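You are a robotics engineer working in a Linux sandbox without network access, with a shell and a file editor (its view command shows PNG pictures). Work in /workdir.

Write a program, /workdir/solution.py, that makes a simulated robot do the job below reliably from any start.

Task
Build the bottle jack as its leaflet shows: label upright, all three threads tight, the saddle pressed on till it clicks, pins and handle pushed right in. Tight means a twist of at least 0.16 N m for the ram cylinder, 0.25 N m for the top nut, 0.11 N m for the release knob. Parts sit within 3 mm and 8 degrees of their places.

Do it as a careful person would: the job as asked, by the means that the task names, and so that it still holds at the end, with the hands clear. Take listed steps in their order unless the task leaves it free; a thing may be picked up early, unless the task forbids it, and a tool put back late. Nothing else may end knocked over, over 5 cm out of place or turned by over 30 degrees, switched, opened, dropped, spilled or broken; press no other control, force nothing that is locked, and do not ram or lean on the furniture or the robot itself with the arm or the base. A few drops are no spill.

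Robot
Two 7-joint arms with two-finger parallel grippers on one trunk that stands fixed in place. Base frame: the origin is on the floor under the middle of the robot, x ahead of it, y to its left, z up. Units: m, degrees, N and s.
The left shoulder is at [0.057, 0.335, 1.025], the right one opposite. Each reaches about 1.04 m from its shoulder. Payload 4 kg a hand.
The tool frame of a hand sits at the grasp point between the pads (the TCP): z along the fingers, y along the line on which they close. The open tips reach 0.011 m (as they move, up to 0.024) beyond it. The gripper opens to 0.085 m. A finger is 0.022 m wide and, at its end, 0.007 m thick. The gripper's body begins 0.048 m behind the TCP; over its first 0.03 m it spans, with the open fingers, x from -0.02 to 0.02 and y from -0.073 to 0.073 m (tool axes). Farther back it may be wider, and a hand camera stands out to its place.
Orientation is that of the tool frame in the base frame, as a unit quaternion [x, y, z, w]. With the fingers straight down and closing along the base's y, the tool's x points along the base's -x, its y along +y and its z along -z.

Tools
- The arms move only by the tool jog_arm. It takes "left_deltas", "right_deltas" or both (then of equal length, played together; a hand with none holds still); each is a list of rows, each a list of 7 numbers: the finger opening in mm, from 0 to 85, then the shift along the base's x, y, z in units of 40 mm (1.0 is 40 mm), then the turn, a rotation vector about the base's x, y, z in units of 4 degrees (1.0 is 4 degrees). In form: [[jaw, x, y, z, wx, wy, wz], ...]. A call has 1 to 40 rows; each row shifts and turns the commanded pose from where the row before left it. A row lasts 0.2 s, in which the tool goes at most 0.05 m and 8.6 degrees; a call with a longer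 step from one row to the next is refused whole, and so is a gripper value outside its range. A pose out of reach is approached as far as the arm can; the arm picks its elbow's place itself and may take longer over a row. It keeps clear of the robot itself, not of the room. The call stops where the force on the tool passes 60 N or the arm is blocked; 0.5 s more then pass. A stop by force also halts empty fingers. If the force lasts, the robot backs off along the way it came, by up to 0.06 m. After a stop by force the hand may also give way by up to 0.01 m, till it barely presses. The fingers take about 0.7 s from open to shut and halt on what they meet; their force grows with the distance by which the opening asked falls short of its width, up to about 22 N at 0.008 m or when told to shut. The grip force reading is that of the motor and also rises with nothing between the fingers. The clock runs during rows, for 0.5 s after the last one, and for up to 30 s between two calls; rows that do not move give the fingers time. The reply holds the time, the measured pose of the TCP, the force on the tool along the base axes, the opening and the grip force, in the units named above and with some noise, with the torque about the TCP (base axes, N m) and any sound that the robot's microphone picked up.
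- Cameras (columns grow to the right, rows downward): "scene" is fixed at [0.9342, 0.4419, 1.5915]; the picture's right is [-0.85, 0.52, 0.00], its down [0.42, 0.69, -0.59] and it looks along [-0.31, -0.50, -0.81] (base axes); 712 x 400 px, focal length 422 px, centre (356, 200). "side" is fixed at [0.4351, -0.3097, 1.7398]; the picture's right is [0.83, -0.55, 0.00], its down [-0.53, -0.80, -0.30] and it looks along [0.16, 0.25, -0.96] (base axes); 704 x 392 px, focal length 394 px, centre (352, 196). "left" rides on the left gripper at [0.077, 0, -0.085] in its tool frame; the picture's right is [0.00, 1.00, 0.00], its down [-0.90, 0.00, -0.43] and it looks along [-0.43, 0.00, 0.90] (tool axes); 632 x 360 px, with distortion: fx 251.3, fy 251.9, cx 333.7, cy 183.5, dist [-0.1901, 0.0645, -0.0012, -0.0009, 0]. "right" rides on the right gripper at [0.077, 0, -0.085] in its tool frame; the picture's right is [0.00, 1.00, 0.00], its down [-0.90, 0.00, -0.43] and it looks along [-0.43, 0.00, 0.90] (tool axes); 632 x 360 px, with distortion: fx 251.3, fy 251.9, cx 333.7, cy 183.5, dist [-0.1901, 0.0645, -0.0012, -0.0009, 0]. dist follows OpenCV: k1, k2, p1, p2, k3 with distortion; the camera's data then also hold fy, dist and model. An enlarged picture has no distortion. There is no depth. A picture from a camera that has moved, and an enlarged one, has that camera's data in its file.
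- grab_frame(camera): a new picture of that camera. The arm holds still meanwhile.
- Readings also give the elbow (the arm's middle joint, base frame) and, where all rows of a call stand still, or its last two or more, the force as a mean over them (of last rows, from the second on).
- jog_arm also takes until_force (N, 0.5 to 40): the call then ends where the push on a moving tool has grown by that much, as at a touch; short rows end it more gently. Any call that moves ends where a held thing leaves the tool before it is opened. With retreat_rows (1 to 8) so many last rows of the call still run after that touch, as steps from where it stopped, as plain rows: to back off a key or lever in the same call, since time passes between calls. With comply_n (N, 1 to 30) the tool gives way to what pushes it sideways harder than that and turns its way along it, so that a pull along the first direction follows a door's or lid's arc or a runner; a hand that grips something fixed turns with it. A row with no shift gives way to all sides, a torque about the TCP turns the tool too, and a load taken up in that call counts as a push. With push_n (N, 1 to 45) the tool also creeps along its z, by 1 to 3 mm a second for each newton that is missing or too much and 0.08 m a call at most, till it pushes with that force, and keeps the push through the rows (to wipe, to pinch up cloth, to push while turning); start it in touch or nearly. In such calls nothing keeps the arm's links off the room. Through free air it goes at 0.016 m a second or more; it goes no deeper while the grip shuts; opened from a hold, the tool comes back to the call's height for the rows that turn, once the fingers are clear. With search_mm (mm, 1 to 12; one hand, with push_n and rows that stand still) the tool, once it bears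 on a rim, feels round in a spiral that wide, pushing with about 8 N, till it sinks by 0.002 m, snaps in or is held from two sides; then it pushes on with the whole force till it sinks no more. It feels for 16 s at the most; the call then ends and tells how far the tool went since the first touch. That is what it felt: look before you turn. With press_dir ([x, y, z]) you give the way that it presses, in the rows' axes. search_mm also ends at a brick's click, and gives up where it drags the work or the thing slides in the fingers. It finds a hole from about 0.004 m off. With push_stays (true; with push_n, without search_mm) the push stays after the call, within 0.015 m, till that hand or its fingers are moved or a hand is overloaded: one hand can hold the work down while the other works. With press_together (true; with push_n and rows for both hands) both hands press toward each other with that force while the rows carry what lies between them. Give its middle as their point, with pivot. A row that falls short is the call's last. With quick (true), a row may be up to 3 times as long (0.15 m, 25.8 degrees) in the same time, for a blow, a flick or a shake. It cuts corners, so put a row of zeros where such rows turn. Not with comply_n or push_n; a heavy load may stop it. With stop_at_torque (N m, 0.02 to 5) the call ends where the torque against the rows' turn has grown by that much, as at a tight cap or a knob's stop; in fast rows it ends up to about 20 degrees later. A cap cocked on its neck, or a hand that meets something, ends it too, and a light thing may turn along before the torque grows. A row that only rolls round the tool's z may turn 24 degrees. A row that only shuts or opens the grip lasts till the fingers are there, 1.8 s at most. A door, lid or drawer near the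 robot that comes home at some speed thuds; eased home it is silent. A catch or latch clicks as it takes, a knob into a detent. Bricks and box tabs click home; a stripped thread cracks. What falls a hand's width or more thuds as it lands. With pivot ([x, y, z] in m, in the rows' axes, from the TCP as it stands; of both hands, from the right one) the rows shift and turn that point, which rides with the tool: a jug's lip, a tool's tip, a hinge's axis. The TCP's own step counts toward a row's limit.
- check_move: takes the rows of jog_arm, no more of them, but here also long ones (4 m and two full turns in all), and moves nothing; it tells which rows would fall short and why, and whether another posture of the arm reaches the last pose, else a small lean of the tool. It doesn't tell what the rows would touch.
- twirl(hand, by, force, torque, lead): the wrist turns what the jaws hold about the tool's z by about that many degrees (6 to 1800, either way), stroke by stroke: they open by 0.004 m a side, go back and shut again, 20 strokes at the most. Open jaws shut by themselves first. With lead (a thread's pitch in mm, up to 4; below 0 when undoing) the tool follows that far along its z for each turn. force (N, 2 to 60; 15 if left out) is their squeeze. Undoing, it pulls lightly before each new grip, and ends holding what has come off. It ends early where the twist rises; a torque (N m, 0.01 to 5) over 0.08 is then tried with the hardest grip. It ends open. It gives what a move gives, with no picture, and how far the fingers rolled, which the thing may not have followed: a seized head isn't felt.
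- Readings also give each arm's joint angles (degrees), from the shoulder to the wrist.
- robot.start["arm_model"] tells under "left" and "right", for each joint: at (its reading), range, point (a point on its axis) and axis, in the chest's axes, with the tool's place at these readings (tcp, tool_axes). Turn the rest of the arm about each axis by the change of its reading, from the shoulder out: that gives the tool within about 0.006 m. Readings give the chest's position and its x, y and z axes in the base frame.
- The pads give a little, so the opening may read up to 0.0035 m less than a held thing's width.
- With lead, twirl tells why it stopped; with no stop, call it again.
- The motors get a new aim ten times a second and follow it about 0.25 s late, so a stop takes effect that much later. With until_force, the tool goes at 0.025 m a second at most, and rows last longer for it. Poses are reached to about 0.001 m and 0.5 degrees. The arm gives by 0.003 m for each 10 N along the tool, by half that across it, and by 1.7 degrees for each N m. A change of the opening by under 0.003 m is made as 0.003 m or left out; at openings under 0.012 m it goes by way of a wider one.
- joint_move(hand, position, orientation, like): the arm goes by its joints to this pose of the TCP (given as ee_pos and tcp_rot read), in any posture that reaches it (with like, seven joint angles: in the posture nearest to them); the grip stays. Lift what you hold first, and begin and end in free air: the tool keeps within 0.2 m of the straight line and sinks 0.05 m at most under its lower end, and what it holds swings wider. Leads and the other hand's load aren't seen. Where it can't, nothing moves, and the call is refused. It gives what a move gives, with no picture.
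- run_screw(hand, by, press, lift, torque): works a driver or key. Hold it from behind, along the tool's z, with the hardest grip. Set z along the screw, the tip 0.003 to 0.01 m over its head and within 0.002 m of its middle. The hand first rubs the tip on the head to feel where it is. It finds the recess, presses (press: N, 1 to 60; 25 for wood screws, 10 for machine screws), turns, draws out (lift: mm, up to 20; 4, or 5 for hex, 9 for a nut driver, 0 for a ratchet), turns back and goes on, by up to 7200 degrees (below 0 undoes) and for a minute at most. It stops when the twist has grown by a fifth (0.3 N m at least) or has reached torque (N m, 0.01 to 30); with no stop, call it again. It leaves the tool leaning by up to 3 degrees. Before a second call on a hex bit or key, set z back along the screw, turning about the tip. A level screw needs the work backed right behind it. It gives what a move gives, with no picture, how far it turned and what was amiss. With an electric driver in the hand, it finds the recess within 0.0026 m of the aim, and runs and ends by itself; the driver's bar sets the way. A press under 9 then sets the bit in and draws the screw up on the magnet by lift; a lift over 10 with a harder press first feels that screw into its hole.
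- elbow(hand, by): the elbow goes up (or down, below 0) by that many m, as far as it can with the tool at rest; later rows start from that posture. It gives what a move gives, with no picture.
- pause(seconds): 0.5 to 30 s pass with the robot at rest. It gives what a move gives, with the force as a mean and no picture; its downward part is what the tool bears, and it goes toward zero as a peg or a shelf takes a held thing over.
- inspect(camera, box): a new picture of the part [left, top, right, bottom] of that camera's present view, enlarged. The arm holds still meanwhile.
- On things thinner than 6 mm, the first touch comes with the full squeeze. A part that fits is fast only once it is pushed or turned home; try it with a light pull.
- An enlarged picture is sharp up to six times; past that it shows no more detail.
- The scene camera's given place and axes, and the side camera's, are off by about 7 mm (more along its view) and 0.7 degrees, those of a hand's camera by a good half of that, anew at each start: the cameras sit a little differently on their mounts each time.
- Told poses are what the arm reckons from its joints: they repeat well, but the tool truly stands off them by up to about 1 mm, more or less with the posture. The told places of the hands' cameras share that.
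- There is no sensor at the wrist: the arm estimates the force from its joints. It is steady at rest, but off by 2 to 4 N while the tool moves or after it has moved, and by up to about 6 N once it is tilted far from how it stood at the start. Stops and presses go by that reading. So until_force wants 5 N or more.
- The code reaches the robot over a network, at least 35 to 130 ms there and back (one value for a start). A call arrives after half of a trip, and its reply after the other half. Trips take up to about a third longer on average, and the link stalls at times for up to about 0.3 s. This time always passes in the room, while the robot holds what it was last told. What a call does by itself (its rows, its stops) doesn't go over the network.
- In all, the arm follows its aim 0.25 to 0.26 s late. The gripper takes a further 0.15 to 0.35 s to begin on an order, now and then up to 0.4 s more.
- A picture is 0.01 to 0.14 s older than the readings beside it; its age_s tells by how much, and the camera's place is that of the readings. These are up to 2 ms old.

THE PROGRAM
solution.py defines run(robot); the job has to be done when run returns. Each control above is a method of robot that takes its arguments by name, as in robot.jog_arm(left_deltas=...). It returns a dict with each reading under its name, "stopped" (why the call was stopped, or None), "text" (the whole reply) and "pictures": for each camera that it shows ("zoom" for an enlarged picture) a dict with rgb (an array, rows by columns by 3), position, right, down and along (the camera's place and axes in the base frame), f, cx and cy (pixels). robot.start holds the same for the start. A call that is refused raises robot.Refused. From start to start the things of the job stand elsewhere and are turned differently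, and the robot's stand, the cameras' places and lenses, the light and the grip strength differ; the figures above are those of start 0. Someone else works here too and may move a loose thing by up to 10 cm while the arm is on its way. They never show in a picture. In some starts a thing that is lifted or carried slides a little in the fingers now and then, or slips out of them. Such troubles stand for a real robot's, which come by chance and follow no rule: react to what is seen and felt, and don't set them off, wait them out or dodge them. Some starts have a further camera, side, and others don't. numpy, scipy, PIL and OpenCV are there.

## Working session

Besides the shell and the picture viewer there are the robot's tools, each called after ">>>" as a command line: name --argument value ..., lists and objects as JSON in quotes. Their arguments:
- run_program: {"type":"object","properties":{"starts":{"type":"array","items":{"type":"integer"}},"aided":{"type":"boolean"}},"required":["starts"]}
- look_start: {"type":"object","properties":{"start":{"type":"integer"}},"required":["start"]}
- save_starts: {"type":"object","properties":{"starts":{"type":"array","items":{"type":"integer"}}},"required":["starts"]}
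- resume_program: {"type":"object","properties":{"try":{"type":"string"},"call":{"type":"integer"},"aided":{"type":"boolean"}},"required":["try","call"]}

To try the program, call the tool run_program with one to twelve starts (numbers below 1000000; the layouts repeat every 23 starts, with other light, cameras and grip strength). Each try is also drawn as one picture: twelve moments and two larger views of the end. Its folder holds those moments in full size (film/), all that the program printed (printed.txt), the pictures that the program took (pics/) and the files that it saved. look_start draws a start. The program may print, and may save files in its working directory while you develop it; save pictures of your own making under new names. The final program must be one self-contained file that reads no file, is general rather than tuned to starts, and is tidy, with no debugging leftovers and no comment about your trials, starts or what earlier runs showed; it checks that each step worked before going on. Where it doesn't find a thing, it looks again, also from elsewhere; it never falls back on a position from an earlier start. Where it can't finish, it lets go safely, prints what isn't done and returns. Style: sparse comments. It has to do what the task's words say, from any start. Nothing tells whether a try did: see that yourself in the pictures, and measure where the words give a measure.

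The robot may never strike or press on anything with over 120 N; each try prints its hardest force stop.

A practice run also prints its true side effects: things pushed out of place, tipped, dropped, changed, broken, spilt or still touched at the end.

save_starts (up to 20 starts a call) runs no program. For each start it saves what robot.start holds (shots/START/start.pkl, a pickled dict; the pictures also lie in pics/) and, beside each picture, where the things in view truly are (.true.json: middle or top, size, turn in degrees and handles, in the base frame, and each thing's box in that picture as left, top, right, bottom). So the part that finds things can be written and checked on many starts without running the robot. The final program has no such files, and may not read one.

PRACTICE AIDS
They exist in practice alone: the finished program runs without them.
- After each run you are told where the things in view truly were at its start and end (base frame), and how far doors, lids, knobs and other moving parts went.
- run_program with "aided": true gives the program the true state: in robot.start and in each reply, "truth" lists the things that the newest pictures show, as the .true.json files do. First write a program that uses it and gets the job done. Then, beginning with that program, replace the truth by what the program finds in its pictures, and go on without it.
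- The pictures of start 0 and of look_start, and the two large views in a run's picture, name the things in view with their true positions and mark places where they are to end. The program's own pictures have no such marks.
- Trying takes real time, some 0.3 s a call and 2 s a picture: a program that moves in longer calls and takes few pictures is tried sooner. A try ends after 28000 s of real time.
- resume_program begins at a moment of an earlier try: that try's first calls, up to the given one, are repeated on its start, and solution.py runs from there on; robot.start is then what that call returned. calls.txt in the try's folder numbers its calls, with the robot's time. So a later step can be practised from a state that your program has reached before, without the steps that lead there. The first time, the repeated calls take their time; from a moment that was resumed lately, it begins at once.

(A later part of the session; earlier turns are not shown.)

```bash
cd /workdir && cat src/30_arm.py src/50_plan.py
```

```text
# ---------------------------------------------------------------- the arms

PARKS = {"left": (0.32, 0.48, 1.14), "right": (0.32, -0.35, 1.14)}


class Trouble(Exception):
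    """A step went wrong in a way that calls for a fresh look and another try."""


class Refusal(Trouble):
    """The robot declined a call and did not move."""


class Stuck(Exception):
    """The job cannot go on."""


def upright(point, heading):
    """The pose with the fingers straight down and the camera looking along heading."""
    return frame(point, np.cross(Z, heading), -Z)


def zyz(R, sign):
    return np.c_[np.arctan2(sign * R[:, 1, 2], sign * R[:, 0, 2]), sign * np.arccos(np.clip(R[:, 2, 2], -1, 1)),
                 np.arctan2(sign * R[:, 2, 1], -sign * R[:, 2, 0])]


class Linkage:
    """The kinematics of one arm, for many postures at once."""
    SWIVELS = np.radians([0, -15, 15, -35, 35, -60, 60])
    NEAREST, FARTHEST = 0.27, 0.729

    def __init__(self, model, chest):
        self.zero, self.range = np.array(model["at"]), np.array(model["range"])
        self.points, self.axes = apply(chest, model["point"]), unit(model["axis"]) @ chest[:3, :3].T
        self.tool = chest @ frame(model["tcp"], *model["tool_axes"][1:])
        (tool,), (points,), (axes,) = self.forward(np.zeros(7))
        self.signs, self.upright = np.sign(axes @ (Y + Z)), tool[:3, :3]
        self.shoulder = np.r_[points[0, :2], points[1, 2]]
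        self.upper, self.lower, self.hand = np.diff([*points[1::2, 2], tool[2, 3]])

    def forward(self, q):
        """The tool's poses, and the points and directions of the joints' axes."""
        angles = np.radians(np.atleast_2d(q) - self.zero)
        T, points, axes = np.tile(EYE, (len(angles), 1, 1)), [], []
        for point, axis, a in zip(self.points, self.axes, angles.T):
            points.append(T[:, :3, :3] @ point + T[:, :3, 3])
            axes.append(T[:, :3, :3] @ axis)
            step = np.tile(EYE, (len(angles), 1, 1))
            step[:, :3, :3] = Rotation.from_rotvec(np.outer(a, axis)).as_matrix()
            step[:, :3, 3] = point - step[:, :3, :3] @ point
            T = T @ step
        return T @ self.tool, np.stack(points, 1), np.stack(axes, 1)

    def wrist(self, T):
        return T[..., :3, 3] - self.hand * T[..., :3, 2] - self.shoulder

    def reach(self, T):
        return np.linalg.norm(self.wrist(T), axis=-1)

    def ideal(self, T, swivel, flip):
        """The closed solution for an arm whose axes meet in the shoulder and in the wrist."""
        n = unit(self.wrist(T))
        d = np.clip(self.reach(T), 0.15, self.upper + self.lower - 1e-4)
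        up = unit(Z - n * n[:, 2:])
        out = np.cos(swivel)[:, None] * up + np.sin(swivel)[:, None] * np.cross(n, up)
        lift = np.arccos((self.upper ** 2 + d ** 2 - self.lower ** 2) / (2 * self.upper * d))[:, None]
        bend = np.arccos((d ** 2 - self.upper ** 2 - self.lower ** 2) / (2 * self.upper * self.lower))
        x, z = np.sin(lift) * n - np.cos(lift) * out, np.cos(lift) * n + np.sin(lift) * out
        upper = np.stack([x, np.cross(z, x), z], 2)
        lower = upper @ Rotation.from_rotvec(np.outer(bend, Y)).as_matrix()
        hand = lower.transpose(0, 2, 1) @ T[:, :3, :3] @ self.upright.T
        lean = np.where((z[:, :2] * n[:, :2]).sum(1) < 0, -1, 1)
        return np.degrees(np.c_[zyz(upper, lean), bend, zyz(hand, flip)]) * self.signs

    def postures(self, poses):
        """The ways to take the tool through these poses with one kind of posture, and the strain of each."""
        swivel, flip = (a.ravel() for a in np.meshgrid(self.SWIVELS, (1, -1)))
        wanted = np.tile(poses, (len(swivel), 1, 1))
        aim = wanted.copy()
        for _ in range(3):
            q = self.ideal(aim, np.repeat(swivel, len(poses)), np.repeat(flip, len(poses)))
            miss = wanted[:, :3, 3] - self.forward(q)[0][:, :3, 3]
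            aim[:, :3, 3] += miss
        q = q.reshape(len(swivel), len(poses), 7)
        room = np.minimum(q - self.range[:, 0], self.range[:, 1] - q).min((1, 2))
        smooth = np.abs(np.diff(q, axis=1)).max((1, 2), initial=0) < 45
        ok = (np.abs(miss).reshape(len(q), -1).max(1) < 3 * MM) & (room > 8) & smooth & (np.abs(q[..., 4]).max(1) < 115)
        straight = np.maximum(20 - np.abs(q[:, :, 3::2]), 0).max((1, 2))
        strain = np.abs(q[..., 2]).max(1) / 60 + np.maximum(25 - room, 0) / 12 + straight / 10
        return q[ok], strain[ok]

    def easiest(self, T):
        postures, strain = self.postures([T])
        return postures[np.argsort(strain)[:2], 0]

    def bones(self, points):
        ends = points[:, [1, 3, 5, 6]]
        return np.concatenate([np.linspace(ends[:, k], ends[:, k + 1], 7, axis=1) for k in range(3)], 1)

    def raised(self, q, by):
        for _ in range(4):
            (tool,), (points,), (axes,) = self.forward(q)
            J = np.r_[np.cross(axes, pos(tool) - points).T, 0.15 * axes.T]
            q = q + np.degrees(J.T @ np.linalg.solve(J @ J.T + 0.004 * np.eye(6), np.r_[by / 4, 0, 0, 0]))
        return np.clip(q, self.range[:, 0] + 5, self.range[:, 1] - 5)


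class Arm:
    """One arm with its gripper and camera. The opening is in mm; aim is the pose last commanded."""

    def __init__(self, robot, name):
        start = robot.start
        self.robot, self.name, self.side = robot, name, 1 if name == "left" else -1
        self.linkage = Linkage(start["arm_model"][name], frame(start["chest position"], *start["chest axes"][1:]))
        self.lens, self.mount = start["pictures"][name], MOUNT
        self.load, self.held, self.hold, self.white = None, EYE, None, None
        self.engaged = self.clicked = False
        self.read(start)
        self.aim, self.jaw = self.T, min(self.opening, 85)
        self.park = upright(PARKS[name], X - 0.6 * self.side * Y)
        self.home, self.partner = self.linkage.easiest(self.park)[0], None

    def read(self, reply):
        self.T = shift(reply[f"{self.name}_ee_pos"])
        self.T[:3, :3] = Rotation.from_quat(reply[f"{self.name}_tcp_rot"]).as_matrix()
        self.q = np.array(reply[f"{self.name}_joint angles"])
        self.opening, self.squeeze = reply[f"{self.name}_opening"] / MM, reply[f"{self.name}_grip_force"]
        self.force = np.array(reply[f"{self.name}_contact_force"])
        self.stop, self.text = reply["stopped"] or "", reply["text"]
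        self.clicked |= bool(re.search("heard:.*(snap|click)", self.text))

    def order(self, control, aim, **arguments):
        try:
            self.read(getattr(self.robot, control)(**arguments))
        except self.robot.Refused as refusal:
            raise Refusal(f"{control} was refused: {refusal}") from None
        self.aim = self.T if self.stop or aim is None else aim
        if self.load and "left the tool" in self.stop:
            self.opening = self.robot.pause(seconds=1)[f"{self.name}_opening"] / MM
        if self.load and self.opening < 2:
            self.lose()

    def lose(self):
        part, self.load = self.load, None
        raise Trouble(f"the {part.name} is no longer in the fingers")

    def jog(self, rows, aim, **options):
        rows = [[float(self.jaw), *map(float, row)] for row in rows]
        self.order("jog_arm", aim, **{f"{self.name}_deltas": rows}, **options)

    def grip(self, opening):
        self.jaw = min(opening, 85)
        self.jog([np.zeros(6)], self.aim)

    def glide(self, legs, touch=10):
        """Goes straight through the poses, each at its own mm a row, and tells whether nothing stopped it."""
        rows, last = [], self.aim
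        for T, step in legs:
            way, swing = pos(T) - pos(last), np.degrees(rotvec(T[:3, :3] @ last[:3, :3].T))
            count = int(np.ceil(max(norm(way) / (step * MM), norm(swing) / 5, 0.1)))
            rows += [(np.r_[way / 0.04, swing / 4] / count, blend(last, T, (k + 1) / count)) for k in range(count)]
            last = T
        for k in range(0, len(rows), 40):
            steps, poses = zip(*rows[k:k + 40])
            self.jog(steps, poses[-1], **({"until_force": touch} if touch else {}))
            if self.stop:
                return False
        return True

    def move(self, T, step=10, touch=None):
        return self.glide([(T, step)], touch)

    def bear(self, way, force, depth=np.inf):
        """Presses that way, harder and harder but not sideways, till it clicks or that force or depth is reached.
        Then it eases off and tells how many mm the tool went."""
        aim, start, rest, lead = self.aim, pos(self.T), self.force, np.zeros(3)
        self.clicked, gone, push = False, np.zeros(3), np.zeros(3)
        for _ in range(24):
            aside = gone + 0.3 * push
            lead += way * np.clip((force - way @ push) / 3, 1.5, 4) - 0.6 * (aside - way * (way @ aside))
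            self.move(shift(lead * MM) @ aim, 1.5)
            gone, push = (pos(self.T) - start) / MM, rest - self.force
            if self.stop or self.clicked or way @ gone > depth or way @ push > force:
                break
        self.move(shift(way * (way @ gone) * MM) @ aim, 4)
        return way @ gone

    def swing(self, q, T=None):
        """Goes to the posture q by the joints, in pieces short enough to keep to that line."""
        for like in np.linspace(self.q, q, int(np.abs(q - self.q).max() / 45) + 2)[1:-1]:
            self.assume(like)
        self.assume(q, T)

    def assume(self, q, T=None, halvings=3):
        T = self.linkage.forward(q)[0][0] if T is None else T
        try:
            self.order("joint_move", T, hand=self.name, position=pos(T).tolist(),
                       orientation=Rotation.from_matrix(T[:3, :3]).as_quat().tolist(), like=q.tolist())
        except Refusal:
            if halvings:
                self.assume((self.q + q) / 2, None, halvings - 1)
                self.assume(q, T, halvings - 1)
            else:
                self.move(T, 10, 15)
        if self.stop:
            raise Trouble(f"the {self.name} arm {self.stop}")

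    def rolled(self):
        found = re.search(r"rolled\D*?(\d+)", self.text)
        return max(int(found[1]), 30) if found else 100

    def fingers(self):
        pads, body = gripper(int(round(self.opening)))
        return [s.moved(self.T) for s in pads + body[:-3]]

    def bulk(self, q):
        (tool,), (points,), _ = self.linkage.forward(q)
        ends = [points[1], points[3], points[5], apply(tool, Z * 0.02)]
        return [tube(0, radius, -20, norm(b - a) / MM + 20, frame(a, unit(b - a)[[1, 2, 0]] * (1, -1, 2), b - a))
                for a, b, radius in zip(ends, ends[1:], (60, 55, 110))]

    def box(self, points, border):
        """The part of the camera's picture that holds these points of the tool frame, as far as it sees them."""
        c = apply(inv(self.mount), points)
        xy = np.clip(c[:, :2] / np.maximum(c[:, 2:], 0.01), -2, 2)
        r2, (k1, k2) = (xy ** 2).sum(1, keepdims=True), self.lens["dist"][:2]
        size = np.array(self.lens["rgb"].shape[1::-1])
        uv = np.clip(xy * (1 + k1 * r2 + k2 * r2 ** 2) * self.lens["f"] + (self.lens["cx"], self.lens["cy"]), 0, size)
        half = size / 2 * np.clip(((np.ptp(uv, axis=0) + 2 * border) / size).max(), 1 / 6, 1)
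        middle = np.clip((uv.min(0) + uv.max(0)) / 2, half, size - half)
        return [int(round(v)) for v in (*(middle - half), *(middle + half))]

    def enlarge(self, box):
        picture = self.robot.inspect(camera=self.name, box=box)["pictures"]["zoom"]
        self.T = frame(pos(self.T), *(camera_pose(picture) @ inv(MOUNT))[:3, 1:3].T)
        return View(picture, self.T @ self.mount, self.fingers(), self.white)

    def shoot(self, points, border=8):
        return self.enlarge(self.box(apply(inv(self.T), points), border))

    def shoot_load(self, way):
        """A picture of the held part without its background, which shifts as the hand goes that way and back."""
        box, here = self.box(apply(self.held, self.load.shape.hull), 22), self.aim
        self.move(shift(way) @ here, 8)
        other = self.enlarge(box)
        self.move(here, 8)
        view = self.enlarge(box)
        view.keep_shared(other)
        return view

    def overlook(self, low, high):
        """A picture of the table between low and high, joined from enlarged ones."""
        xs, ys = (np.linspace(a, b, 4) for a, b in zip(low, high))
        patches = [np.array(list(product(xs[i:i + 2], ys[j:j + 2], [TABLE]))) for i, j in product(range(3), repeat=2)]
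        view = mosaic([self.shoot(patch) for patch in patches], low, high, TABLE)
        self.white = view.white = view.neutral()
        return view

    def calibrate(self):
        """Finds how the camera truly sits on the hand from the pads in its pictures."""
        to_camera, shots = inv(MOUNT), []
        for opening in (85, 45, 12):
            self.grip(opening)
            edges = pad_faces(self.opening)
            view = self.shoot(apply(self.T, edges.at), 22)
            view.T = EYE
            edges = Edges(apply(to_camera, edges.at), edges.along @ MOUNT[:3, :3], edges.weight)
            shots.append((view, edges, [apply(to_camera, p) for p in pad_patches(self.opening)]))
        ticks = np.arange(-12, 12.1, 0.8) * MM
        shifts = np.stack(np.meshgrid(ticks, ticks, ticks[::2] * 1.4), -1).reshape(-1, 3)
        contrast = sum(sign * np.log(view.colours(shifts[:, None] + patch).mean(2) + 30).mean(1)
                       for view, _, patches in shots for sign, patch in zip((1, -1), patches))
        found = solve(lambda T, spread: [match(view, T, edges, spread) for view, edges, _ in shots],
                      shift(shifts[contrast.argmax()]), slack(EYE, 4, 0.35), (0.8, 0.5, 0.3, 0.2, 0.15), 0.01)
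        self.mount = MOUNT @ inv(found.T)
        return found.score > 0.4


# ---------------------------------------------------------------- planning

BACK = 40
HOVER = 12
Stance = namedtuple("Stance", "cost arm hold tool look postures")


def gaps(points, poses, solids, reach):
    """For each pose of the tool, how much room these points have to spare."""
    world = points[:, :3] @ poses[:, :3, :3].transpose(0, 2, 1) + poses[:, None, :3, 3]
    return (clearance(world, solids, reach + points[:, 3].max()) - points[:, 3]).min(1)


class Site:
    """A pose T at which to take hold of a part or let go of it, over a top at level, with the way out for the part.
    The target of a site on the jack is the point that the hand's camera has to see past the part."""

    def __init__(self, part, T, out, level, solids, toll=0.0, target=None, grips=None, sweep=0, lean=EYE):
        self.part, self.T, self.out, self.level, self.solids, self.toll = part, T @ lean, out, level, solids, toll
        self.target, self.grips, self.sweep, self.lean = target, grips or part.grips, sweep, lean
        self.estimates, self.stances = {}, {}

    def estimate(self, arm):
        """The cost of each hold at each spin, going by tilt, reach, balance and the top alone."""
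        if arm not in self.estimates:
            grips, linkage = self.grips, arm.linkage
            tools = self.T @ grips.tools
            tilt = np.degrees(np.arccos(np.clip(-tools[..., 2, 2], -1, 1)))
            wrist = linkage.wrist(tools)
            reach = np.max([np.linalg.norm(wrist + way, axis=-1) for way in (0, self.out, -BACK * MM * tools[..., :3, 2])], 0)
            lever = ((grips.spots - self.part.middle) @ self.T[:3, :3].T * np.cross(tools[..., :3, 1], Z)).sum(-1)
            lever = np.abs(lever) / (self.part.overhang * MM) * self.out.any()
            cost = grips.costs + (tilt / 55) ** 2 + (np.maximum(reach - 0.68, 0) / 0.035) ** 3 + lever ** 2
            cost += (np.maximum(-arm.side * wrist[..., 1] - 0.35, 0) / 0.15) ** 2
            ok = (tilt < 76) & (lever < 1.5)
            if self.target is not None:
                cost += 2 * np.maximum(tools[..., :3, 0] @ self.T[:3, 2], 0)
            elif self.out.any() and not self.part.soft:
                ok &= np.abs(tools[..., 2, 1]) < 0.27
                cost += 4 * np.abs(tools[..., 2, 1])
            ok &= (reach < linkage.FARTHEST) & (np.linalg.norm(wrist, axis=-1) > linkage.NEAREST)
            corners, up = grips.corners[np.nonzero(ok)[1]], tools[ok][:, None, 2]
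            ok[ok] = ((corners[..., :3] * up[..., :3]).sum(-1) + up[..., 3] - corners[..., 3]).min(1, initial=9) > self.level
            self.estimates[arm] = np.where(ok, cost, np.inf).astype(np.float32)
        return self.estimates[arm]

    def stance(self, arm, index):
        """The best way for that arm to take that hold here, with all obstacles and its joints' limits weighed."""
        if (arm, index) not in self.stances:
            costs, best = self.estimate(arm)[:, index], Stance(np.inf, *[None] * 5)
            for spin in np.argsort(costs):
                if costs[spin] + 0.3 >= best.cost:
                    break
                found = self.weigh(arm, self.grips.holds[index], self.T @ self.grips.tools[spin, index], costs[spin])
                best = found if found and found.cost < best.cost else best
            self.stances[arm, index] = best
        return self.stances[arm, index]

    def weigh(self, arm, hold, tool, cost):
        near = [tool @ turn(Z, a) for a in np.linspace(0, self.sweep, 1 + abs(self.sweep) // 15)]
        near += [tool @ mm(z=-d) for d in (BACK / 2, BACK)]
        points = hand_points(round(hold.width + hold.gap), False)
        spare = gaps(points, np.array(near), self.solids, 6 * MM).min()
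        shut = gaps(hand_points(round(hold.width), False), tool[None], self.solids, 6 * MM)[0]
        if spare < 0 or self.out.any() and shut < (-0.9 if self.part.soft else 0.5) * MM:
            return None
        look = self.lookout(hold, tool)
        away = [shift(self.out / 2) @ tool, shift(self.out) @ tool, look] if self.out.any() else []
        if away and gaps(hand_points(round(hold.width), True), np.array(away), self.solids, MM).min() < 0:
            return None
        postures, strain = arm.linkage.postures(np.array([near[-1], *near[:-2], *away]))
        if len(postures):
            bones = arm.linkage.bones(arm.linkage.forward(postures.reshape(-1, 7))[1]).reshape(len(postures), -1, 3)
            apart_from = clearance(bones, arm.partner.bulk(arm.partner.home), 0.12) - 0.025
            free = np.min([clearance(bones, self.solids, 0.1), bones[..., 2] - TABLE, apart_from], (0, 2)) > 0.075
            postures, strain = postures[free], strain[free]
        if not len(postures) or arm.linkage.reach(look) > arm.linkage.FARTHEST:
            return None
        high = points[apply(tool, points[:, :3])[:, 2] > self.level + 9 * MM]
        crowding = max(1 - gaps(high, tool[None], self.solids, 6 * MM)[0] / (6 * MM), 0)
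        return Stance(cost + crowding + strain.min() / 2, arm, hold, tool, look, postures[strain < strain.min() + 0.7])

    def lookout(self, hold, tool):
        """Where the hand waits with the part: at the end of the way out, or beside it so that the target shows."""
        hover = shift(self.out) @ tool
        if self.target is None:
            return hover
        axis = self.T[:3, 2]
        aside = unit(np.cross(axis, np.cross(axis, tool[:3, 0])))
        screens = [s.moved(hover) for s in gripper(round(hold.width))[0]] + self.part.shape.placed(shift(self.out) @ self.T)
        offsets = np.r_[np.outer((0, 12, 24, 36), aside), np.outer((26, -26), np.cross(axis, aside))] * MM
        seen = ~hidden(self.target - offsets - aside * 3 * MM, pos(hover @ MOUNT), screens)
        return shift(offsets[seen.argmax()]) @ hover

    def best(self, arms):
        """The best stance here over all holds."""
        choices = sorted((cost, k, index) for k, arm in enumerate(arms) for index, cost in enumerate(self.estimate(arm).min(0)))
        best = Stance(np.inf, *[None] * 5)
        for cost, k, index in choices:
            if cost + 0.3 >= best.cost:
                break
            best = min(best, self.stance(arms[k], index), key=lambda stance: stance.cost)
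        return best


Move = namedtuple("Move", "total start end pick place")


def first_move(starts, stops, goals, arms):
    """The first move of the cheapest chain of up to three that takes a part from a start over stops to a goal."""
    sites = starts + stops + goals
    costs = np.array([[site.estimate(arm).min(0) + 0.5 for arm in arms] for site in sites])
    shape, costs = costs.shape[1:], costs.reshape(len(sites), -1)
    tolls, known = np.array([site.toll for site in sites]), set()
    for _ in range(2500):
        at, legs, ends = np.where(np.arange(len(sites)) < len(starts), tolls, np.inf), [], []
        for _ in range(3 if stops else 1):
            taken = at[:, None] + costs
            given = taken.min(0) + costs
            at = given.min(1) + tolls
            legs.append((taken.argmin(0), given.argmin(1)))
            ends.append(at[-len(goals):].copy())
            at[:len(starts)] = at[-len(goals):] = np.inf
        last, goal = np.unravel_index(np.argmin(ends), np.shape(ends))
        if ends[last][goal] == np.inf:
            return None
        site, chain = len(sites) - len(goals) + goal, []
        for came, holds in legs[last::-1]:
            chain += [(site, holds[site]), (came[holds[site]], holds[site])]
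            site = chain[-1][0]

        def stance(site, hold):
            k, index = np.unravel_index(hold, shape)
            return sites[site].stance(arms[k], index)
        fresh = [link for link in [chain[0], *chain[:0:-1]] if link not in known]
        if not fresh:
            return Move(ends[last][goal], sites[chain[-1][0]], sites[chain[-2][0]], stance(*chain[-1]), stance(*chain[-2]))
        known.add(fresh[0])
        costs[fresh[0]] = stance(*fresh[0]).cost
    return None


def find_route(arm, targets, solids):
    """Postures that take the arm, and what it holds, to one of the target postures clear of everything."""
    linkage, points = arm.linkage, hand_points(round(arm.opening), True)
    if arm.load:
        points = np.r_[points, np.c_[apply(arm.held, arm.load.shape.hull[::3]), 0 * arm.load.shape.hull[::3, 0]]]
    solids = solids + [block(-700, 700, -900, 900, -100, 0, shift(0.9, 0, TABLE))]
    targets = sorted(targets, key=lambda q: np.abs(q - arm.q).max() + np.abs(q - arm.q).sum() / 3)

    def passes(a, b, ends, spare, ramp):
        tools, joints, _ = linkage.forward(np.linspace(a, b, int(np.abs(b - a).max() / 2.5) + 2))
        gone = np.abs(tools[:, None] - ends)[..., :3, :].max(2) @ (0.04, 0.04, 0.04, 1)
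        need = np.minimum((spare + ramp * gone).min(1), 25 * MM)
        bones = linkage.bones(joints)
        return ((linkage.reach(tools) < 0.733).all() and (bones[:, -1, 0] > 0.12).all()
                and clearance(bones, solids, 0.1).min() > 0.06 and (gaps(points, tools, solids, 25 * MM) >= need).all())

    def lifted(q, rise, back):
        tool = linkage.forward(q)[0][0]
        inward = -unit(linkage.wrist(tool) * (1, 1, 0)) * (linkage.reach(tool) > 0.62)
        return linkage.raised(q, rise * unit(Z + inward / 3 - back * tool[:3, 2]))

    rng = np.random.default_rng(0)
    rises = [(0, 0), (0.06, 0), (0, 0.06), (0.06, 0.06), (0.12, 0.06), (0.06, 0.12), (0.14, 0.14), (0.22, 0.22)]
    for k, (first, second) in enumerate(rises + list(rng.uniform(0.03, 0.25, (60, 2)))):
        for q, back in product(targets[:2], (0, 4)):
            ends = linkage.forward([arm.q, q])[0]
            spare = np.minimum(gaps(points, ends, solids, 25 * MM) * 0.6, 25 * MM) - MM
            vias = [lifted(end, rise, back) for end, rise in ((arm.q, first), (q, second)) if rise]
            if k >= len(rises):
                vias.insert(1, lifted(np.mean(vias, axis=0) + rng.normal(0, 12, 7), 0.1, 0))
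            if all(passes(a, b, ends, spare, 3 / (15 + k)) for a, b in zip([arm.q, *vias], [*vias, q])):
                return [*vias, q]
    raise Trouble(f"there is no clear way for the {arm.name} arm")
```

```bash
cd /workdir && cat src/90_dev.py; cat tools/lg.sh; sh tools/lg.sh 065_start13 700 900 230 "squeeze" | tail -90
```

```text
# ---------------------------------------------------------------- DEV ONLY
import pickle, time, traceback
exec_truth = None
class Dev:
    truth = {}; calls = 0; clock = 0; rec = []; t0 = time.time(); log = None; troubles = []
def say(*a):
    Dev.log = Dev.log or open("log.txt", "w")
    print(f"{Dev.calls:4d} {Dev.clock:5.0f}", *a, file=Dev.log, flush=True)
class Spy:
    def __init__(s, r): s.r = r; s.start = r.start; s.Refused = r.Refused
    def __getattr__(s, n):
        f = getattr(s.r, n)
        def g(**k):
            out = f(**k); Dev.calls += 1; Dev.clock = out.get("clock", Dev.clock)
            tr = out.get("truth")
            if tr is not None and n == "inspect": Dev.now = tr["things"] if isinstance(tr, dict) else tr
            heard = re.findall(r"heard[^\n]*", out["text"])
            if n == "twirl": say("  twirl", re.findall(r"rolled: \S+|stopped: [^\n]{0,70}", out["text"]), np.round(out[k["hand"] + "_ee_pos"], 4), out[k["hand"] + "_ft_torque"])
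            elif out["stopped"] or heard: say("  ", n, re.sub(r"the force on the tool changed by as much as was asked", "touch", out["stopped"] or "")[:90], heard, [out.get(h + "_contact_force") for h in ("left", "right") if h + "_deltas" in k])
            return out
        return g
Dev.now = []
def err(thing, T):
    c = apply(T, thing.shape.centre); ts = [t for t in Dev.now if t["name"] == NAMES.get(thing.name, thing.name)]
    if not ts: return ""
    t = min(ts, key=lambda t: norm(c - t["centre"])); return f"e{np.round((c - t['centre']) * 1000, 1)} y{t['yaw']:.0f} t{t['tilt']}"
def v3(v): return str(np.round(np.array(v) * 1000, 1))
def wrapm(cls, name):
    def deco(g):
        f = getattr(cls, name); setattr(cls, name, lambda *a, **k: g(f, *a, **k))
    return deco
_fit = fit; Dev.fits = []
def fit(shape, T, views, give, others=(), spreads=COARSE):
    f = _fit(shape, T, views, give, others, spreads); Dev.fits.append(f); return f
def scores():
    s = [round(float(f.score), 2) for f in Dev.fits]; Dev.fits = []; return f"s{s[0]}/{max(s)}x{len(s)}" if s else ""
def keep(kind, **k): Dev.rec.append(dict(kind=kind, call=Dev.calls, truth=Dev.now, **k))
def state(b): return {n: (t.T, t.fitted) for n, t in b.things.items()}
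@wrapm(Arm, "enlarge")
def _(f, arm, *a):
    v = f(arm, *a); Dev.rec.append(dict(kind="shot", call=Dev.calls, truth=Dev.now, f=v.f, centre=v.centre, T=v.T, tool=arm.T, opening=arm.opening, white=v.white, arm=arm.name)); return v
@wrapm(Arm, "overlook")
def _(f, arm, *a):
    v = f(arm, *a); keep("mosaic", png=cv2.imencode(".png", v.rgb)[1], blank=np.packbits(v.blank), f=v.f, centre=v.centre, T=v.T, tool=arm.T, white=v.white); return v
@wrapm(Arm, "calibrate")
def _(f, arm):
    ok = f(arm); d = inv(MOUNT) @ arm.mount; say("calibrate", arm.name, ok, v3(pos(d)), np.degrees(rotvec(d)).round(2)); return ok
@wrapm(Bench, "appraise")
def _(f, b, thing, T, views, spreads, *a):
    r = f(b, thing, T, views, spreads, *a); Dev.app.append((len(spreads), float(r.score))); return r
Dev.app = []
@wrapm(Bench, "identify")
def _(f, b, thing, cands, *a):
    Dev.app = []; ok = f(b, thing, cands, *a); Dev.fits = []
    say(" identify", thing.name, ok, "rough", sorted([round(s, 2) for n, s in Dev.app if n == 3], reverse=True)[:4], "zoom", [round(s, 2) for n, s in Dev.app if n == 4], (v3(thing.centre) + f" yaw {yaw_of(thing.T):.0f} " + err(thing, thing.T)) if ok else ""); return ok
@wrapm(Bench, "survey")
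def _(f, b, arms, due):
    t = time.time(); keep("survey", state=state(b), due=due.name); f(b, arms, due); say(f"survey {time.time() - t:.0f}s missing", [t.name for t in b.things.values() if t.T is None])
@wrapm(Bench, "spot")
def _(f, b, arm, thing):
    T = thing.T; Dev.fits = []; keep("spot", state=state(b), name=thing.name)
    try: f(b, arm, thing)
    finally: say(" spot", thing.name, scores(), "" if thing.T is None else "moved " + v3(thing.centre - apply(T, thing.shape.centre)) + " " + err(thing, thing.T))
@wrapm(Bench, "spot_base")
def _(f, b, arm, *a):
    T = b.base.T; Dev.fits = []; keep("base", state=state(b))
    try: f(b, arm, *a)
    finally: say("  base", scores(), "moved", v3(pos(b.base.T) - pos(T)), f"yaw {yaw_of(b.base.T):.1f}", err(b.base, b.base.T))
@wrapm(Bench, "spot_load")
def _(f, b, arm, view):
    H = arm.held; Dev.fits = []; keep("load", state=state(b), name=arm.load.name, held=H); ok = f(b, arm, view); p = arm.load
    say("  load", p.name, ok, scores(), "slid", v3(apply(arm.held - H, p.shape.centre)), np.degrees(rotvec(arm.held @ inv(H))).round(1), err(p, arm.T @ arm.held)); return ok
@wrapm(Bench, "spot_place")
def _(f, b, arm):
    P = f(b, arm)
    if P is not None: d = inv(b.base.T @ arm.load.goal) @ P; say("  place", scores(), v3(pos(P) - pos(b.base.T @ arm.load.goal)), np.degrees(rotvec(d)).round(1))
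    return P
@wrapm(Bench, "height")
def _(f, b, part, arm, around):
    Dev.fits = []; keep("height", state=state(b), name=part.name, around=around); h = f(b, part, arm, around); say(" height", part.name, h and round(h, 1), scores(), err(part, part.T)); return h
@wrapm(Job, "plan")
def _(f, job, part):
    t = time.time(); m = f(job, part); tl = lambda T: round(angle(T[:3, 2], -Z))
    say(f"PLAN {part.name} {'to goal' if m.end.target is not None else 'to stop ' + v3(pos(m.end.T))} {m.pick.arm.name} tilt {tl(m.pick.tool)}/{tl(m.place.tool)} w{m.pick.hold.width} cost {m.total:.1f} {time.time() - t:.0f}s"); return m
@wrapm(Job, "squeeze")
def _(f, job, arm, part, hold):
    Dev.grips = []
    try: f(job, arm, part, hold)
    finally: say("  squeeze", Dev.grips, "F", arm.force, "off", v3(pos(inv(arm.T) @ arm.aim)))
Dev.grips = []
@wrapm(Arm, "grip")
def _(f, arm, o):
    f(arm, o); Dev.grips.append((round(float(o), 1), round(arm.opening, 1), arm.squeeze))
RESUME = None
ARM = ("mount", "white", "jaw", "held", "hold", "engaged")
def dump(job, part):
    b = job.bench; s = Dev.start
    d = dict(start={k: s[k] for k in ("arm_model", "chest position", "chest axes")}, lens={a.name: {**a.lens, "rgb": a.lens["rgb"].shape} for a in job.arms},
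             arms=[{k: getattr(a, k) for k in ("mount", "white", "jaw", "aim")} for a in job.arms], origin=b.origin, surveys=job.surveys, part=part.name, call=Dev.calls,
             things={n: {k: v for k, v in vars(t).items() if k in ("T", "fitted", "misses", "either_end", "offered", "doubted")} for n, t in b.things.items()})
    pickle.dump(d, open(f"state_{Dev.calls}.pkl", "wb"))
@wrapm(Job, "install")
def _(f, job, part):
    if Dev.skip and Dev.skip != part.name: return
    Dev.skip = None; say("INSTALL", part.name); f(job, part); Dev.done.append(part.name)
@wrapm(Job, "plan")
def _(f, job, part):
    dump(job, part); return f(job, part)
@wrapm(Job, "finish")
def _(f, job, part):
    dump(job, part); say(" finish"); return f(job, part)
@wrapm(Job, "survey")
def _(f, job, part):
    dump(job, part); return f(job, part)
Dev.skip = None; Dev.done = []
def make(robot):
    spy = Spy(robot)
    if not RESUME: Dev.start = spy.start; return Job(spy)
    import base64; d = pickle.loads(base64.b64decode(RESUME)); Dev.skip, Dev.calls = d["part"], d["call"]
    Dev.start = spy.start = {**robot.start, **d["start"], "pictures": {n: {**l, "rgb": np.zeros(l["rgb"], np.uint8)} for n, l in d["lens"].items()}}
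    job = Job(spy); job.prepare = lambda: None; job.surveys, job.bench.origin = d["surveys"], d["origin"]
    for a, v in zip(job.arms, d["arms"]): vars(a).update(v)
    for n, v in d["things"].items(): vars(job.bench.things[n]).update(v)
    return job
EXPERIMENT = None
@wrapm(Job, "let_go")
def _(f, job, arm):
    p = arm.load; L = inv(job.bench.base.T @ p.goal) @ arm.T @ arm.held; say("  let go at", v3(pos(L)), "F", arm.force); f(job, arm)
@wrapm(Arm, "bear")
def _(f, arm, way, force, *k):
    a = arm.T; trace = []; mv = arm.move; F0 = arm.force
    def move(*x): r = mv(*x); trace.append(f"{np.round((pos(arm.T) - pos(a)) * 1000, 1).tolist()}{np.round(arm.force - F0).astype(int).tolist()}".replace(", ", " ")); return r
    arm.move = move
    try: return f(arm, way, force, *k)
    finally: del arm.move; say("  bear", force, np.round(k, 1), len(trace), "click" * arm.clicked, *trace[::-1][:2][::-1]); say("   trace", *trace)
@wrapm(Job, "press")
def _(f, job, part, *a):
    r = f(job, part, *a); say(" press", part.name, a[1], round(r[1], 1)); return r
_label = label_pose
def label_pose(T, views, others):
    r = _label(T, views, others); say("  label", round(yaw_of(r[0])), r[0][2, 2] > 0, r[1]); return r
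_print = print
def print(*a, **k):
    if "file" not in k:
        say("!!", *a); Dev.troubles.append(a); _print(Dev.calls, *a)
        if len(Dev.troubles) == 6: raise KeyboardInterrupt
        return
    _print(*a, **k)
def run(robot):
    np.set_printoptions(suppress=True, linewidth=200)
    try: (EXPERIMENT or Job.run)(make(robot))
    except KeyboardInterrupt: pass
    except Exception: _print(traceback.format_exc()[-250:]); say(traceback.format_exc())
    pickle.dump(Dev.rec, open("rec.pkl", "wb")); _print(f"done {len(Dev.done)} calls {Dev.calls} clock {Dev.clock:.0f} real {time.time() - Dev.t0:.0f}")
awk -v a=$2 -v b=$3 '$1>=a && $1<=b' /workdir/runs/$1/log.txt | grep -v "identify\|twirl\|  trace${5:+\|$5}" | sed 's/; the commanded pose[^[]*/ /; s/jog_arm stopped in//; s/  */ /g' | cut -c1-${4:-150}
 705 1476 load handle True s0.63/0.64x14 slid [0. 0. 0.] [-0. 0. -0.] e[ 0.2 1.4 -0.7] y-90 t3
 706 1476 base s0.54/0.56x6 moved [ 0.1 -0.1 0. ] yaw -0.7 e[0.9 1. 0. ] y-90 t0
 707 1476 place s0.84/0.84x1 [ 0.5 -0.6 0.8] [ 0.5 0.6 -0.1]
 708 1480 row 12 (right hand): touch [] [[0.3, -2.5, -1.2]]
 714 1485 load handle True s0.62/0.63x14 slid [0. 0. 0.] [-0. 0. 0.] e[-0.1 1.6 -1.4] y-90 t2
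 715 1485 base s0.55/0.57x6 moved [-0.8 -0.1 -0. ] yaw -0.4 e[0.2 1. 0. ] y-90 t0
 716 1485 place s0.8/0.8x1 [ 0.5 -0.7 0.8] [ 0.5 0.4 -0.2]
 717 1491 row 20 (right hand): touch [] [[-0.5, -0.3, -1.5]]
 723 1496 load handle True s0.61/0.63x14 slid [ 0.2 -0.1 0. ] [-0. -0. 0.] e[-0.6 1.6 -1. ] y-90 t2
 724 1496 base s0.62/0.64x6 moved [0.7 0.1 0. ] yaw -0.8 e[0.6 1.1 0. ] y-90 t0
 725 1496 place s0.74/0.74x1 [ 0.8 -1.3 0.7] [ 0.7 0.9 -0.1]
 726 1500 row 13 (right hand): touch [] [[0.1, -2.3, -0.9]]
 732 1506 load handle True s0.62/0.64x14 slid [ 0.1 0. -0. ] [-0. -0.1 0. ] e[ 0.2 2. -1.1] y-90 t2
 733 1506 base s0.61/0.61x6 moved [ 0.1 0.1 -0. ] yaw -0.7 e[0.8 1.1 0. ] y-90 t0
 734 1506 place s0.81/0.81x1 [ 0.8 -0.5 0.7] [ 0.6 1.3 -0. ]
 735 1510 row 12 (right hand): touch [] [[-1.1, -0.3, -0.6]]
 737 1513 !! handle: the handle does not go in
 737 1513 !! handle: there is no room to put the handle down
 737 1513 !! handle: there is no room to put the handle down
 737 1513 !! handle: there is no room to put the handle down
 737 1513 !! handle: there is no room to put the handle down
 737 1513 !! handle: there is no room to put the handle down
```

```bash
cd /workdir && sh tools/lg.sh 065_start13 620 712 230 "squeeze" | tail -60; echo; sh tools/lg.sh 065_start9 800 1100 200 "squeeze\|  base" | grep -A200 "INSTALL handle" | head -80
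```

```text
 620 1363 height plunger pin 7.3 s0.29/0.65x4 e[-0.4 0.3 0.9] y-89 t31
 624 1369 base s0.68/0.68x1 moved [-0.5 0. -0. ] yaw -0.2 e[-0.9 0.7 -0. ] y-90 t0
 627 1377 row 16 (right hand): touch [] [[-2.5, 0.0, 0.7]]
 629 1380 press plunger pin 0 -1.2
 630 1380 base s0.67/0.67x1 moved [0.2 0.3 0. ] yaw -0.2 e[-0.7 0.9 0. ] y-90 t0
 631 1380 height plunger pin -0.6 s0.7/0.7x3 e[-0.8 0.6 1.1] y-90 t26
 631 1380 INSTALL handle
 631 1380 PLAN handle to goal right tilt 0/0 w15 cost 2.5 1s
 637 1392 spot handle s0.63/0.64x10 moved [ 0.9 -0.2 0. ] e[ 0.8 1.3 -0.5] y-12 t4
 651 1418 load handle True s0.52/0.63x14 slid [ 0.7 -0. 1.1] [-0. 4. -0.] e[ 0. 1.1 -1.4] y-90 t2
 652 1418 base s0.59/0.6x6 moved [ 1.3 -0.2 -0.1] yaw -0.5 e[0.4 0.9 0. ] y-90 t0
 653 1418 place s0.74/0.74x1 [ 0.9 -0.9 0.8] [ 0.4 0.9 -0.2]
 654 1422 row 12 (right hand): touch [] [[-1.3, -3.3, -0.9]]
 660 1428 load handle True s0.63/0.64x14 slid [-0.1 -0. 0. ] [-0. 0.1 0. ] e[ 0.3 0.9 -0.9] y-90 t2
 661 1428 base s0.57/0.59x6 moved [0.1 0.4 0. ] yaw -0.5 e[0.5 1.2 0. ] y-90 t0
 662 1428 place s0.71/0.71x1 [ 0.8 -0.7 1.1] [ 0.2 0.8 -0.1]
 663 1432 row 12 (right hand): touch [] [[-0.9, -0.8, -1.1]]
 669 1438 load handle True s0.64/0.65x14 slid [ 0.1 0. -0.1] [-0. -0.1 -0.1] e[-0. 1.2 -1.4] y-90 t3
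 670 1438 base s0.54/0.55x22 moved [-0.5 -0.1 -0. ] yaw -0.3 e[0.1 1.1 0. ] y-90 t0
 671 1438 place s0.85/0.85x1 [ 0.5 -0.6 0.7] [ 0.7 0.5 -0.1]
 672 1442 row 12 (right hand): touch [] [[-0.7, -2.8, -1.9]]
 678 1447 load handle True s0.62/0.63x14 slid [0. 0. 0.] [-0. 0.1 0. ] e[ 0.3 0.7 -1. ] y-90 t2
 679 1447 base s0.57/0.59x6 moved [ 0.2 -0.1 0. ] yaw -0.5 e[0.3 1.1 0. ] y-90 t0
 680 1447 place s0.79/0.79x1 [ 0.5 -0.9 0.9] [ 0.4 0.5 -0.2]
 681 1451 row 12 (right hand): touch [] [[-1.5, -1.7, -1.5]]
 687 1457 load handle True s0.63/0.64x14 slid [-0.1 -0. 0. ] [-0. 0.1 0. ] e[-0.2 0.7 -1.1] y-91 t2
 688 1457 base s0.58/0.58x6 moved [ 0.1 0.1 -0. ] yaw -0.4 e[0.4 1.1 0. ] y-90 t0
 689 1457 place s0.81/0.81x1 [ 0.5 -0.7 1. ] [ 0.3 0.4 -0.1]
 690 1460 row 12 (right hand): touch [] [[-0.1, -1.1, -1.6]]
 696 1466 load handle True s0.64/0.64x14 slid [ 0.1 -0. -0.1] [-0. -0.1 0. ] e[-0.2 1.6 -1.1] y-90 t2
 697 1466 base s0.56/0.57x6 moved [ 0.5 -0. 0. ] yaw -0.6 e[0.8 1.1 0. ] y-90 t0
 698 1466 place s0.73/0.73x1 [ 0.8 -0.7 1.1] [ 0.1 0.9 -0.1]
 699 1470 row 12 (right hand): touch [] [[0.0, -1.5, -0.7]]
 705 1476 load handle True s0.63/0.64x14 slid [0. 0. 0.] [-0. 0. -0.] e[ 0.2 1.4 -0.7] y-90 t3
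 706 1476 base s0.54/0.56x6 moved [ 0.1 -0.1 0. ] yaw -0.7 e[0.9 1. 0. ] y-90 t0
 707 1476 place s0.84/0.84x1 [ 0.5 -0.6 0.8] [ 0.5 0.6 -0.1]
 708 1480 row 12 (right hand): touch [] [[0.3, -2.5, -1.2]]

 826 1693 INSTALL handle
 826 1693 PLAN handle to goal right tilt 0/0 w15 cost 2.4 0s
 832 1704 spot handle s0.55/0.56x10 moved [-0.3 -0.7 -0. ] e[-0.8 0. -0.6] y7 t4
 847 1732 load handle True s0.56/0.65x14 slid [-0. 0.1 1.3] [0. 3.7 0. ] e[-0.1 -0.5 -1.7] y-84 t3
 849 1732 place s0.68/0.68x1 [ 0.5 -1.5 -0.6] [ 1.7 0.4 -0.1]
 850 1736 row 13 (right hand): touch [] [[1.3, -2.3, -1.0]]
 856 1741 load handle True s0.65/0.65x14 slid [-0.1 -0. 0. ] [ 0. 0.1 -0. ] e[ 0.1 -0.3 -1.8] y-83 t3
 858 1741 place s0.75/0.75x1 [ 0. -1.4 -0.7] [ 1.7 -0.3 -0.2]
 859 1745 row 12 (right hand): touch [] [[-0.3, -2.6, -1.7]]
 865 1751 load handle True s0.64/0.64x14 slid [-0. -0. 0.] [ 0. 0.1 -0. ] e[ 0.2 -0.9 -1.7] y-84 t3
 867 1751 place s0.72/0.72x1 [ 0.1 -1.3 -0.6] [ 1.7 -0.2 -0.2]
 868 1754 row 12 (right hand): touch [] [[1.6, -3.3, -1.9]]
 874 1760 load handle True s0.62/0.62x14 slid [ 0. -0. 0.] [ 0. 0.2 -0. ] e[ 0.9 0.2 -2. ] y-84 t3
 876 1760 place s0.77/0.77x1 [ 0.3 -1.3 -0.5] [ 1.4 0. -0.2]
 877 1763 row 13 (right hand): touch [] [[0.1, -1.9, -3.0]]
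 883 1768 load handle True s0.64/0.64x14 slid [ 0. -0. -0.] [ 0. 0.1 -0. ] e[ 0.5 -0.9 -2.2] y-83 t3
 885 1768 place s0.8/0.8x1 [ 0.2 -1.1 0.4] [ 0.2 -0.1 -0.2]
 886 1772 row 14 (right hand): touch [] [[0.5, -1.1, -2.0]]
 892 1777 load handle True s0.64/0.64x14 slid [ 0. -0. -0.] [ 0. -0. 0.] e[ 0.2 -1.1 -1.5] y-83 t3
 894 1777 place s0.8/0.8x1 [ 0. -1.2 0.3] [ 0.4 -0.1 -0.1]
 895 1782 row 13 (right hand): touch [] [[0.9, -2.6, -2.2]]
 901 1787 load handle True s0.64/0.64x14 slid [ 0. 0. -0.] [ 0. 0. -0.] e[ 0.1 -0.2 -1.4] y-83 t3
 903 1787 place s0.79/0.79x1 [ 0.3 -1.1 0.4] [ 0.1 0.2 -0.1]
 904 1791 row 12 (right hand): touch [] [[1.5, -2.9, -3.5]]
 910 1796 load handle True s0.64/0.64x14 slid [ 0. -0. -0.] [ 0. -0. 0.] e[ 0.7 -0.9 -2.2] y-83 t3
 912 1796 place s0.74/0.74x1 [ 0.4 -0.9 0.6] [-0.1 0.3 -0.2]
 913 1802 row 19 (right hand): touch [] [[0.3, 0.2, -1.7]]
 919 1808 load handle True s0.63/0.64x14 slid [ 0.1 -0. 0.1] [0. 0.2 0. ] e[ 0.8 0. -1.3] y-84 t3
 921 1808 place s0.75/0.75x1 [-1. -1. 0.1] [ 0.6 -1.6 -0.2]
 922 1812 row 13 (right hand): touch [] [[0.6, -2.8, -1.8]]
 928 1817 load handle True s0.63/0.63x14 slid [-0. 0.1 0. ] [ 0. 0.1 -0. ] e[ 0.6 -0.6 -1.8] y-84 t2
 930 1817 place s0.79/0.79x1 [-0.1 -0.1 0.3] [ 0.4 -0.1 -0.1]
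 931 1821 row 12 (right hand): touch [] [[1.5, -2.5, -2.1]]
 932 1822 !! handle: the handle does not go in
 944 1843 load handle True s0.48/0.58x14 slid [-1. 0.1 0.1] [0. 0.7 0. ] e[ 0.2 -0.8 -1.1] y60 t5
 945 1846 row 10 (right hand): touch [] [[1.5, -1.5, -1.1]]
 945 1846 let go at [-198.3 -75.2 -31.2] F [ 1.5 -1.5 -1.1]
 973 1861 survey 12s missing []
 973 1861 PLAN handle to goal right tilt 1/0 w15 cost 0.6 0s
 979 1875 spot handle s0.39/0.42x10 moved [-0.9 -3.4 0.1] e[-1.9 -4.4 -0.4] y62 t39
 995 1904 load handle True s0.41/0.64x14 slid [-4. 0. 2.2] [ 0.1 4.2 -0. ] e[-0. 0.6 -1.8] y-84 t38
 998 1904 place s0.68/0.68x1 [ 0.1 -0.9 0.2] [ 0.4 -0.3 -0.2]
 999 1911 let go at [-0.1 0.7 2.4] F [ 0.9 -5. -0.2]
1001 1914 finish
1003 1914 height handle 9.8 s0.38/0.38x2 e[ 1.1 -7.8 3.8] y-84 t36
1011 1928 row 19 (right hand): touch [] [[0.9, -3.8, -1.7]]
1013 1932 press handle 0 2.4
1015 1932 height handle 1.1 s0.6/0.61x3 e[1. 0.8 5. ] y-84 t36
```

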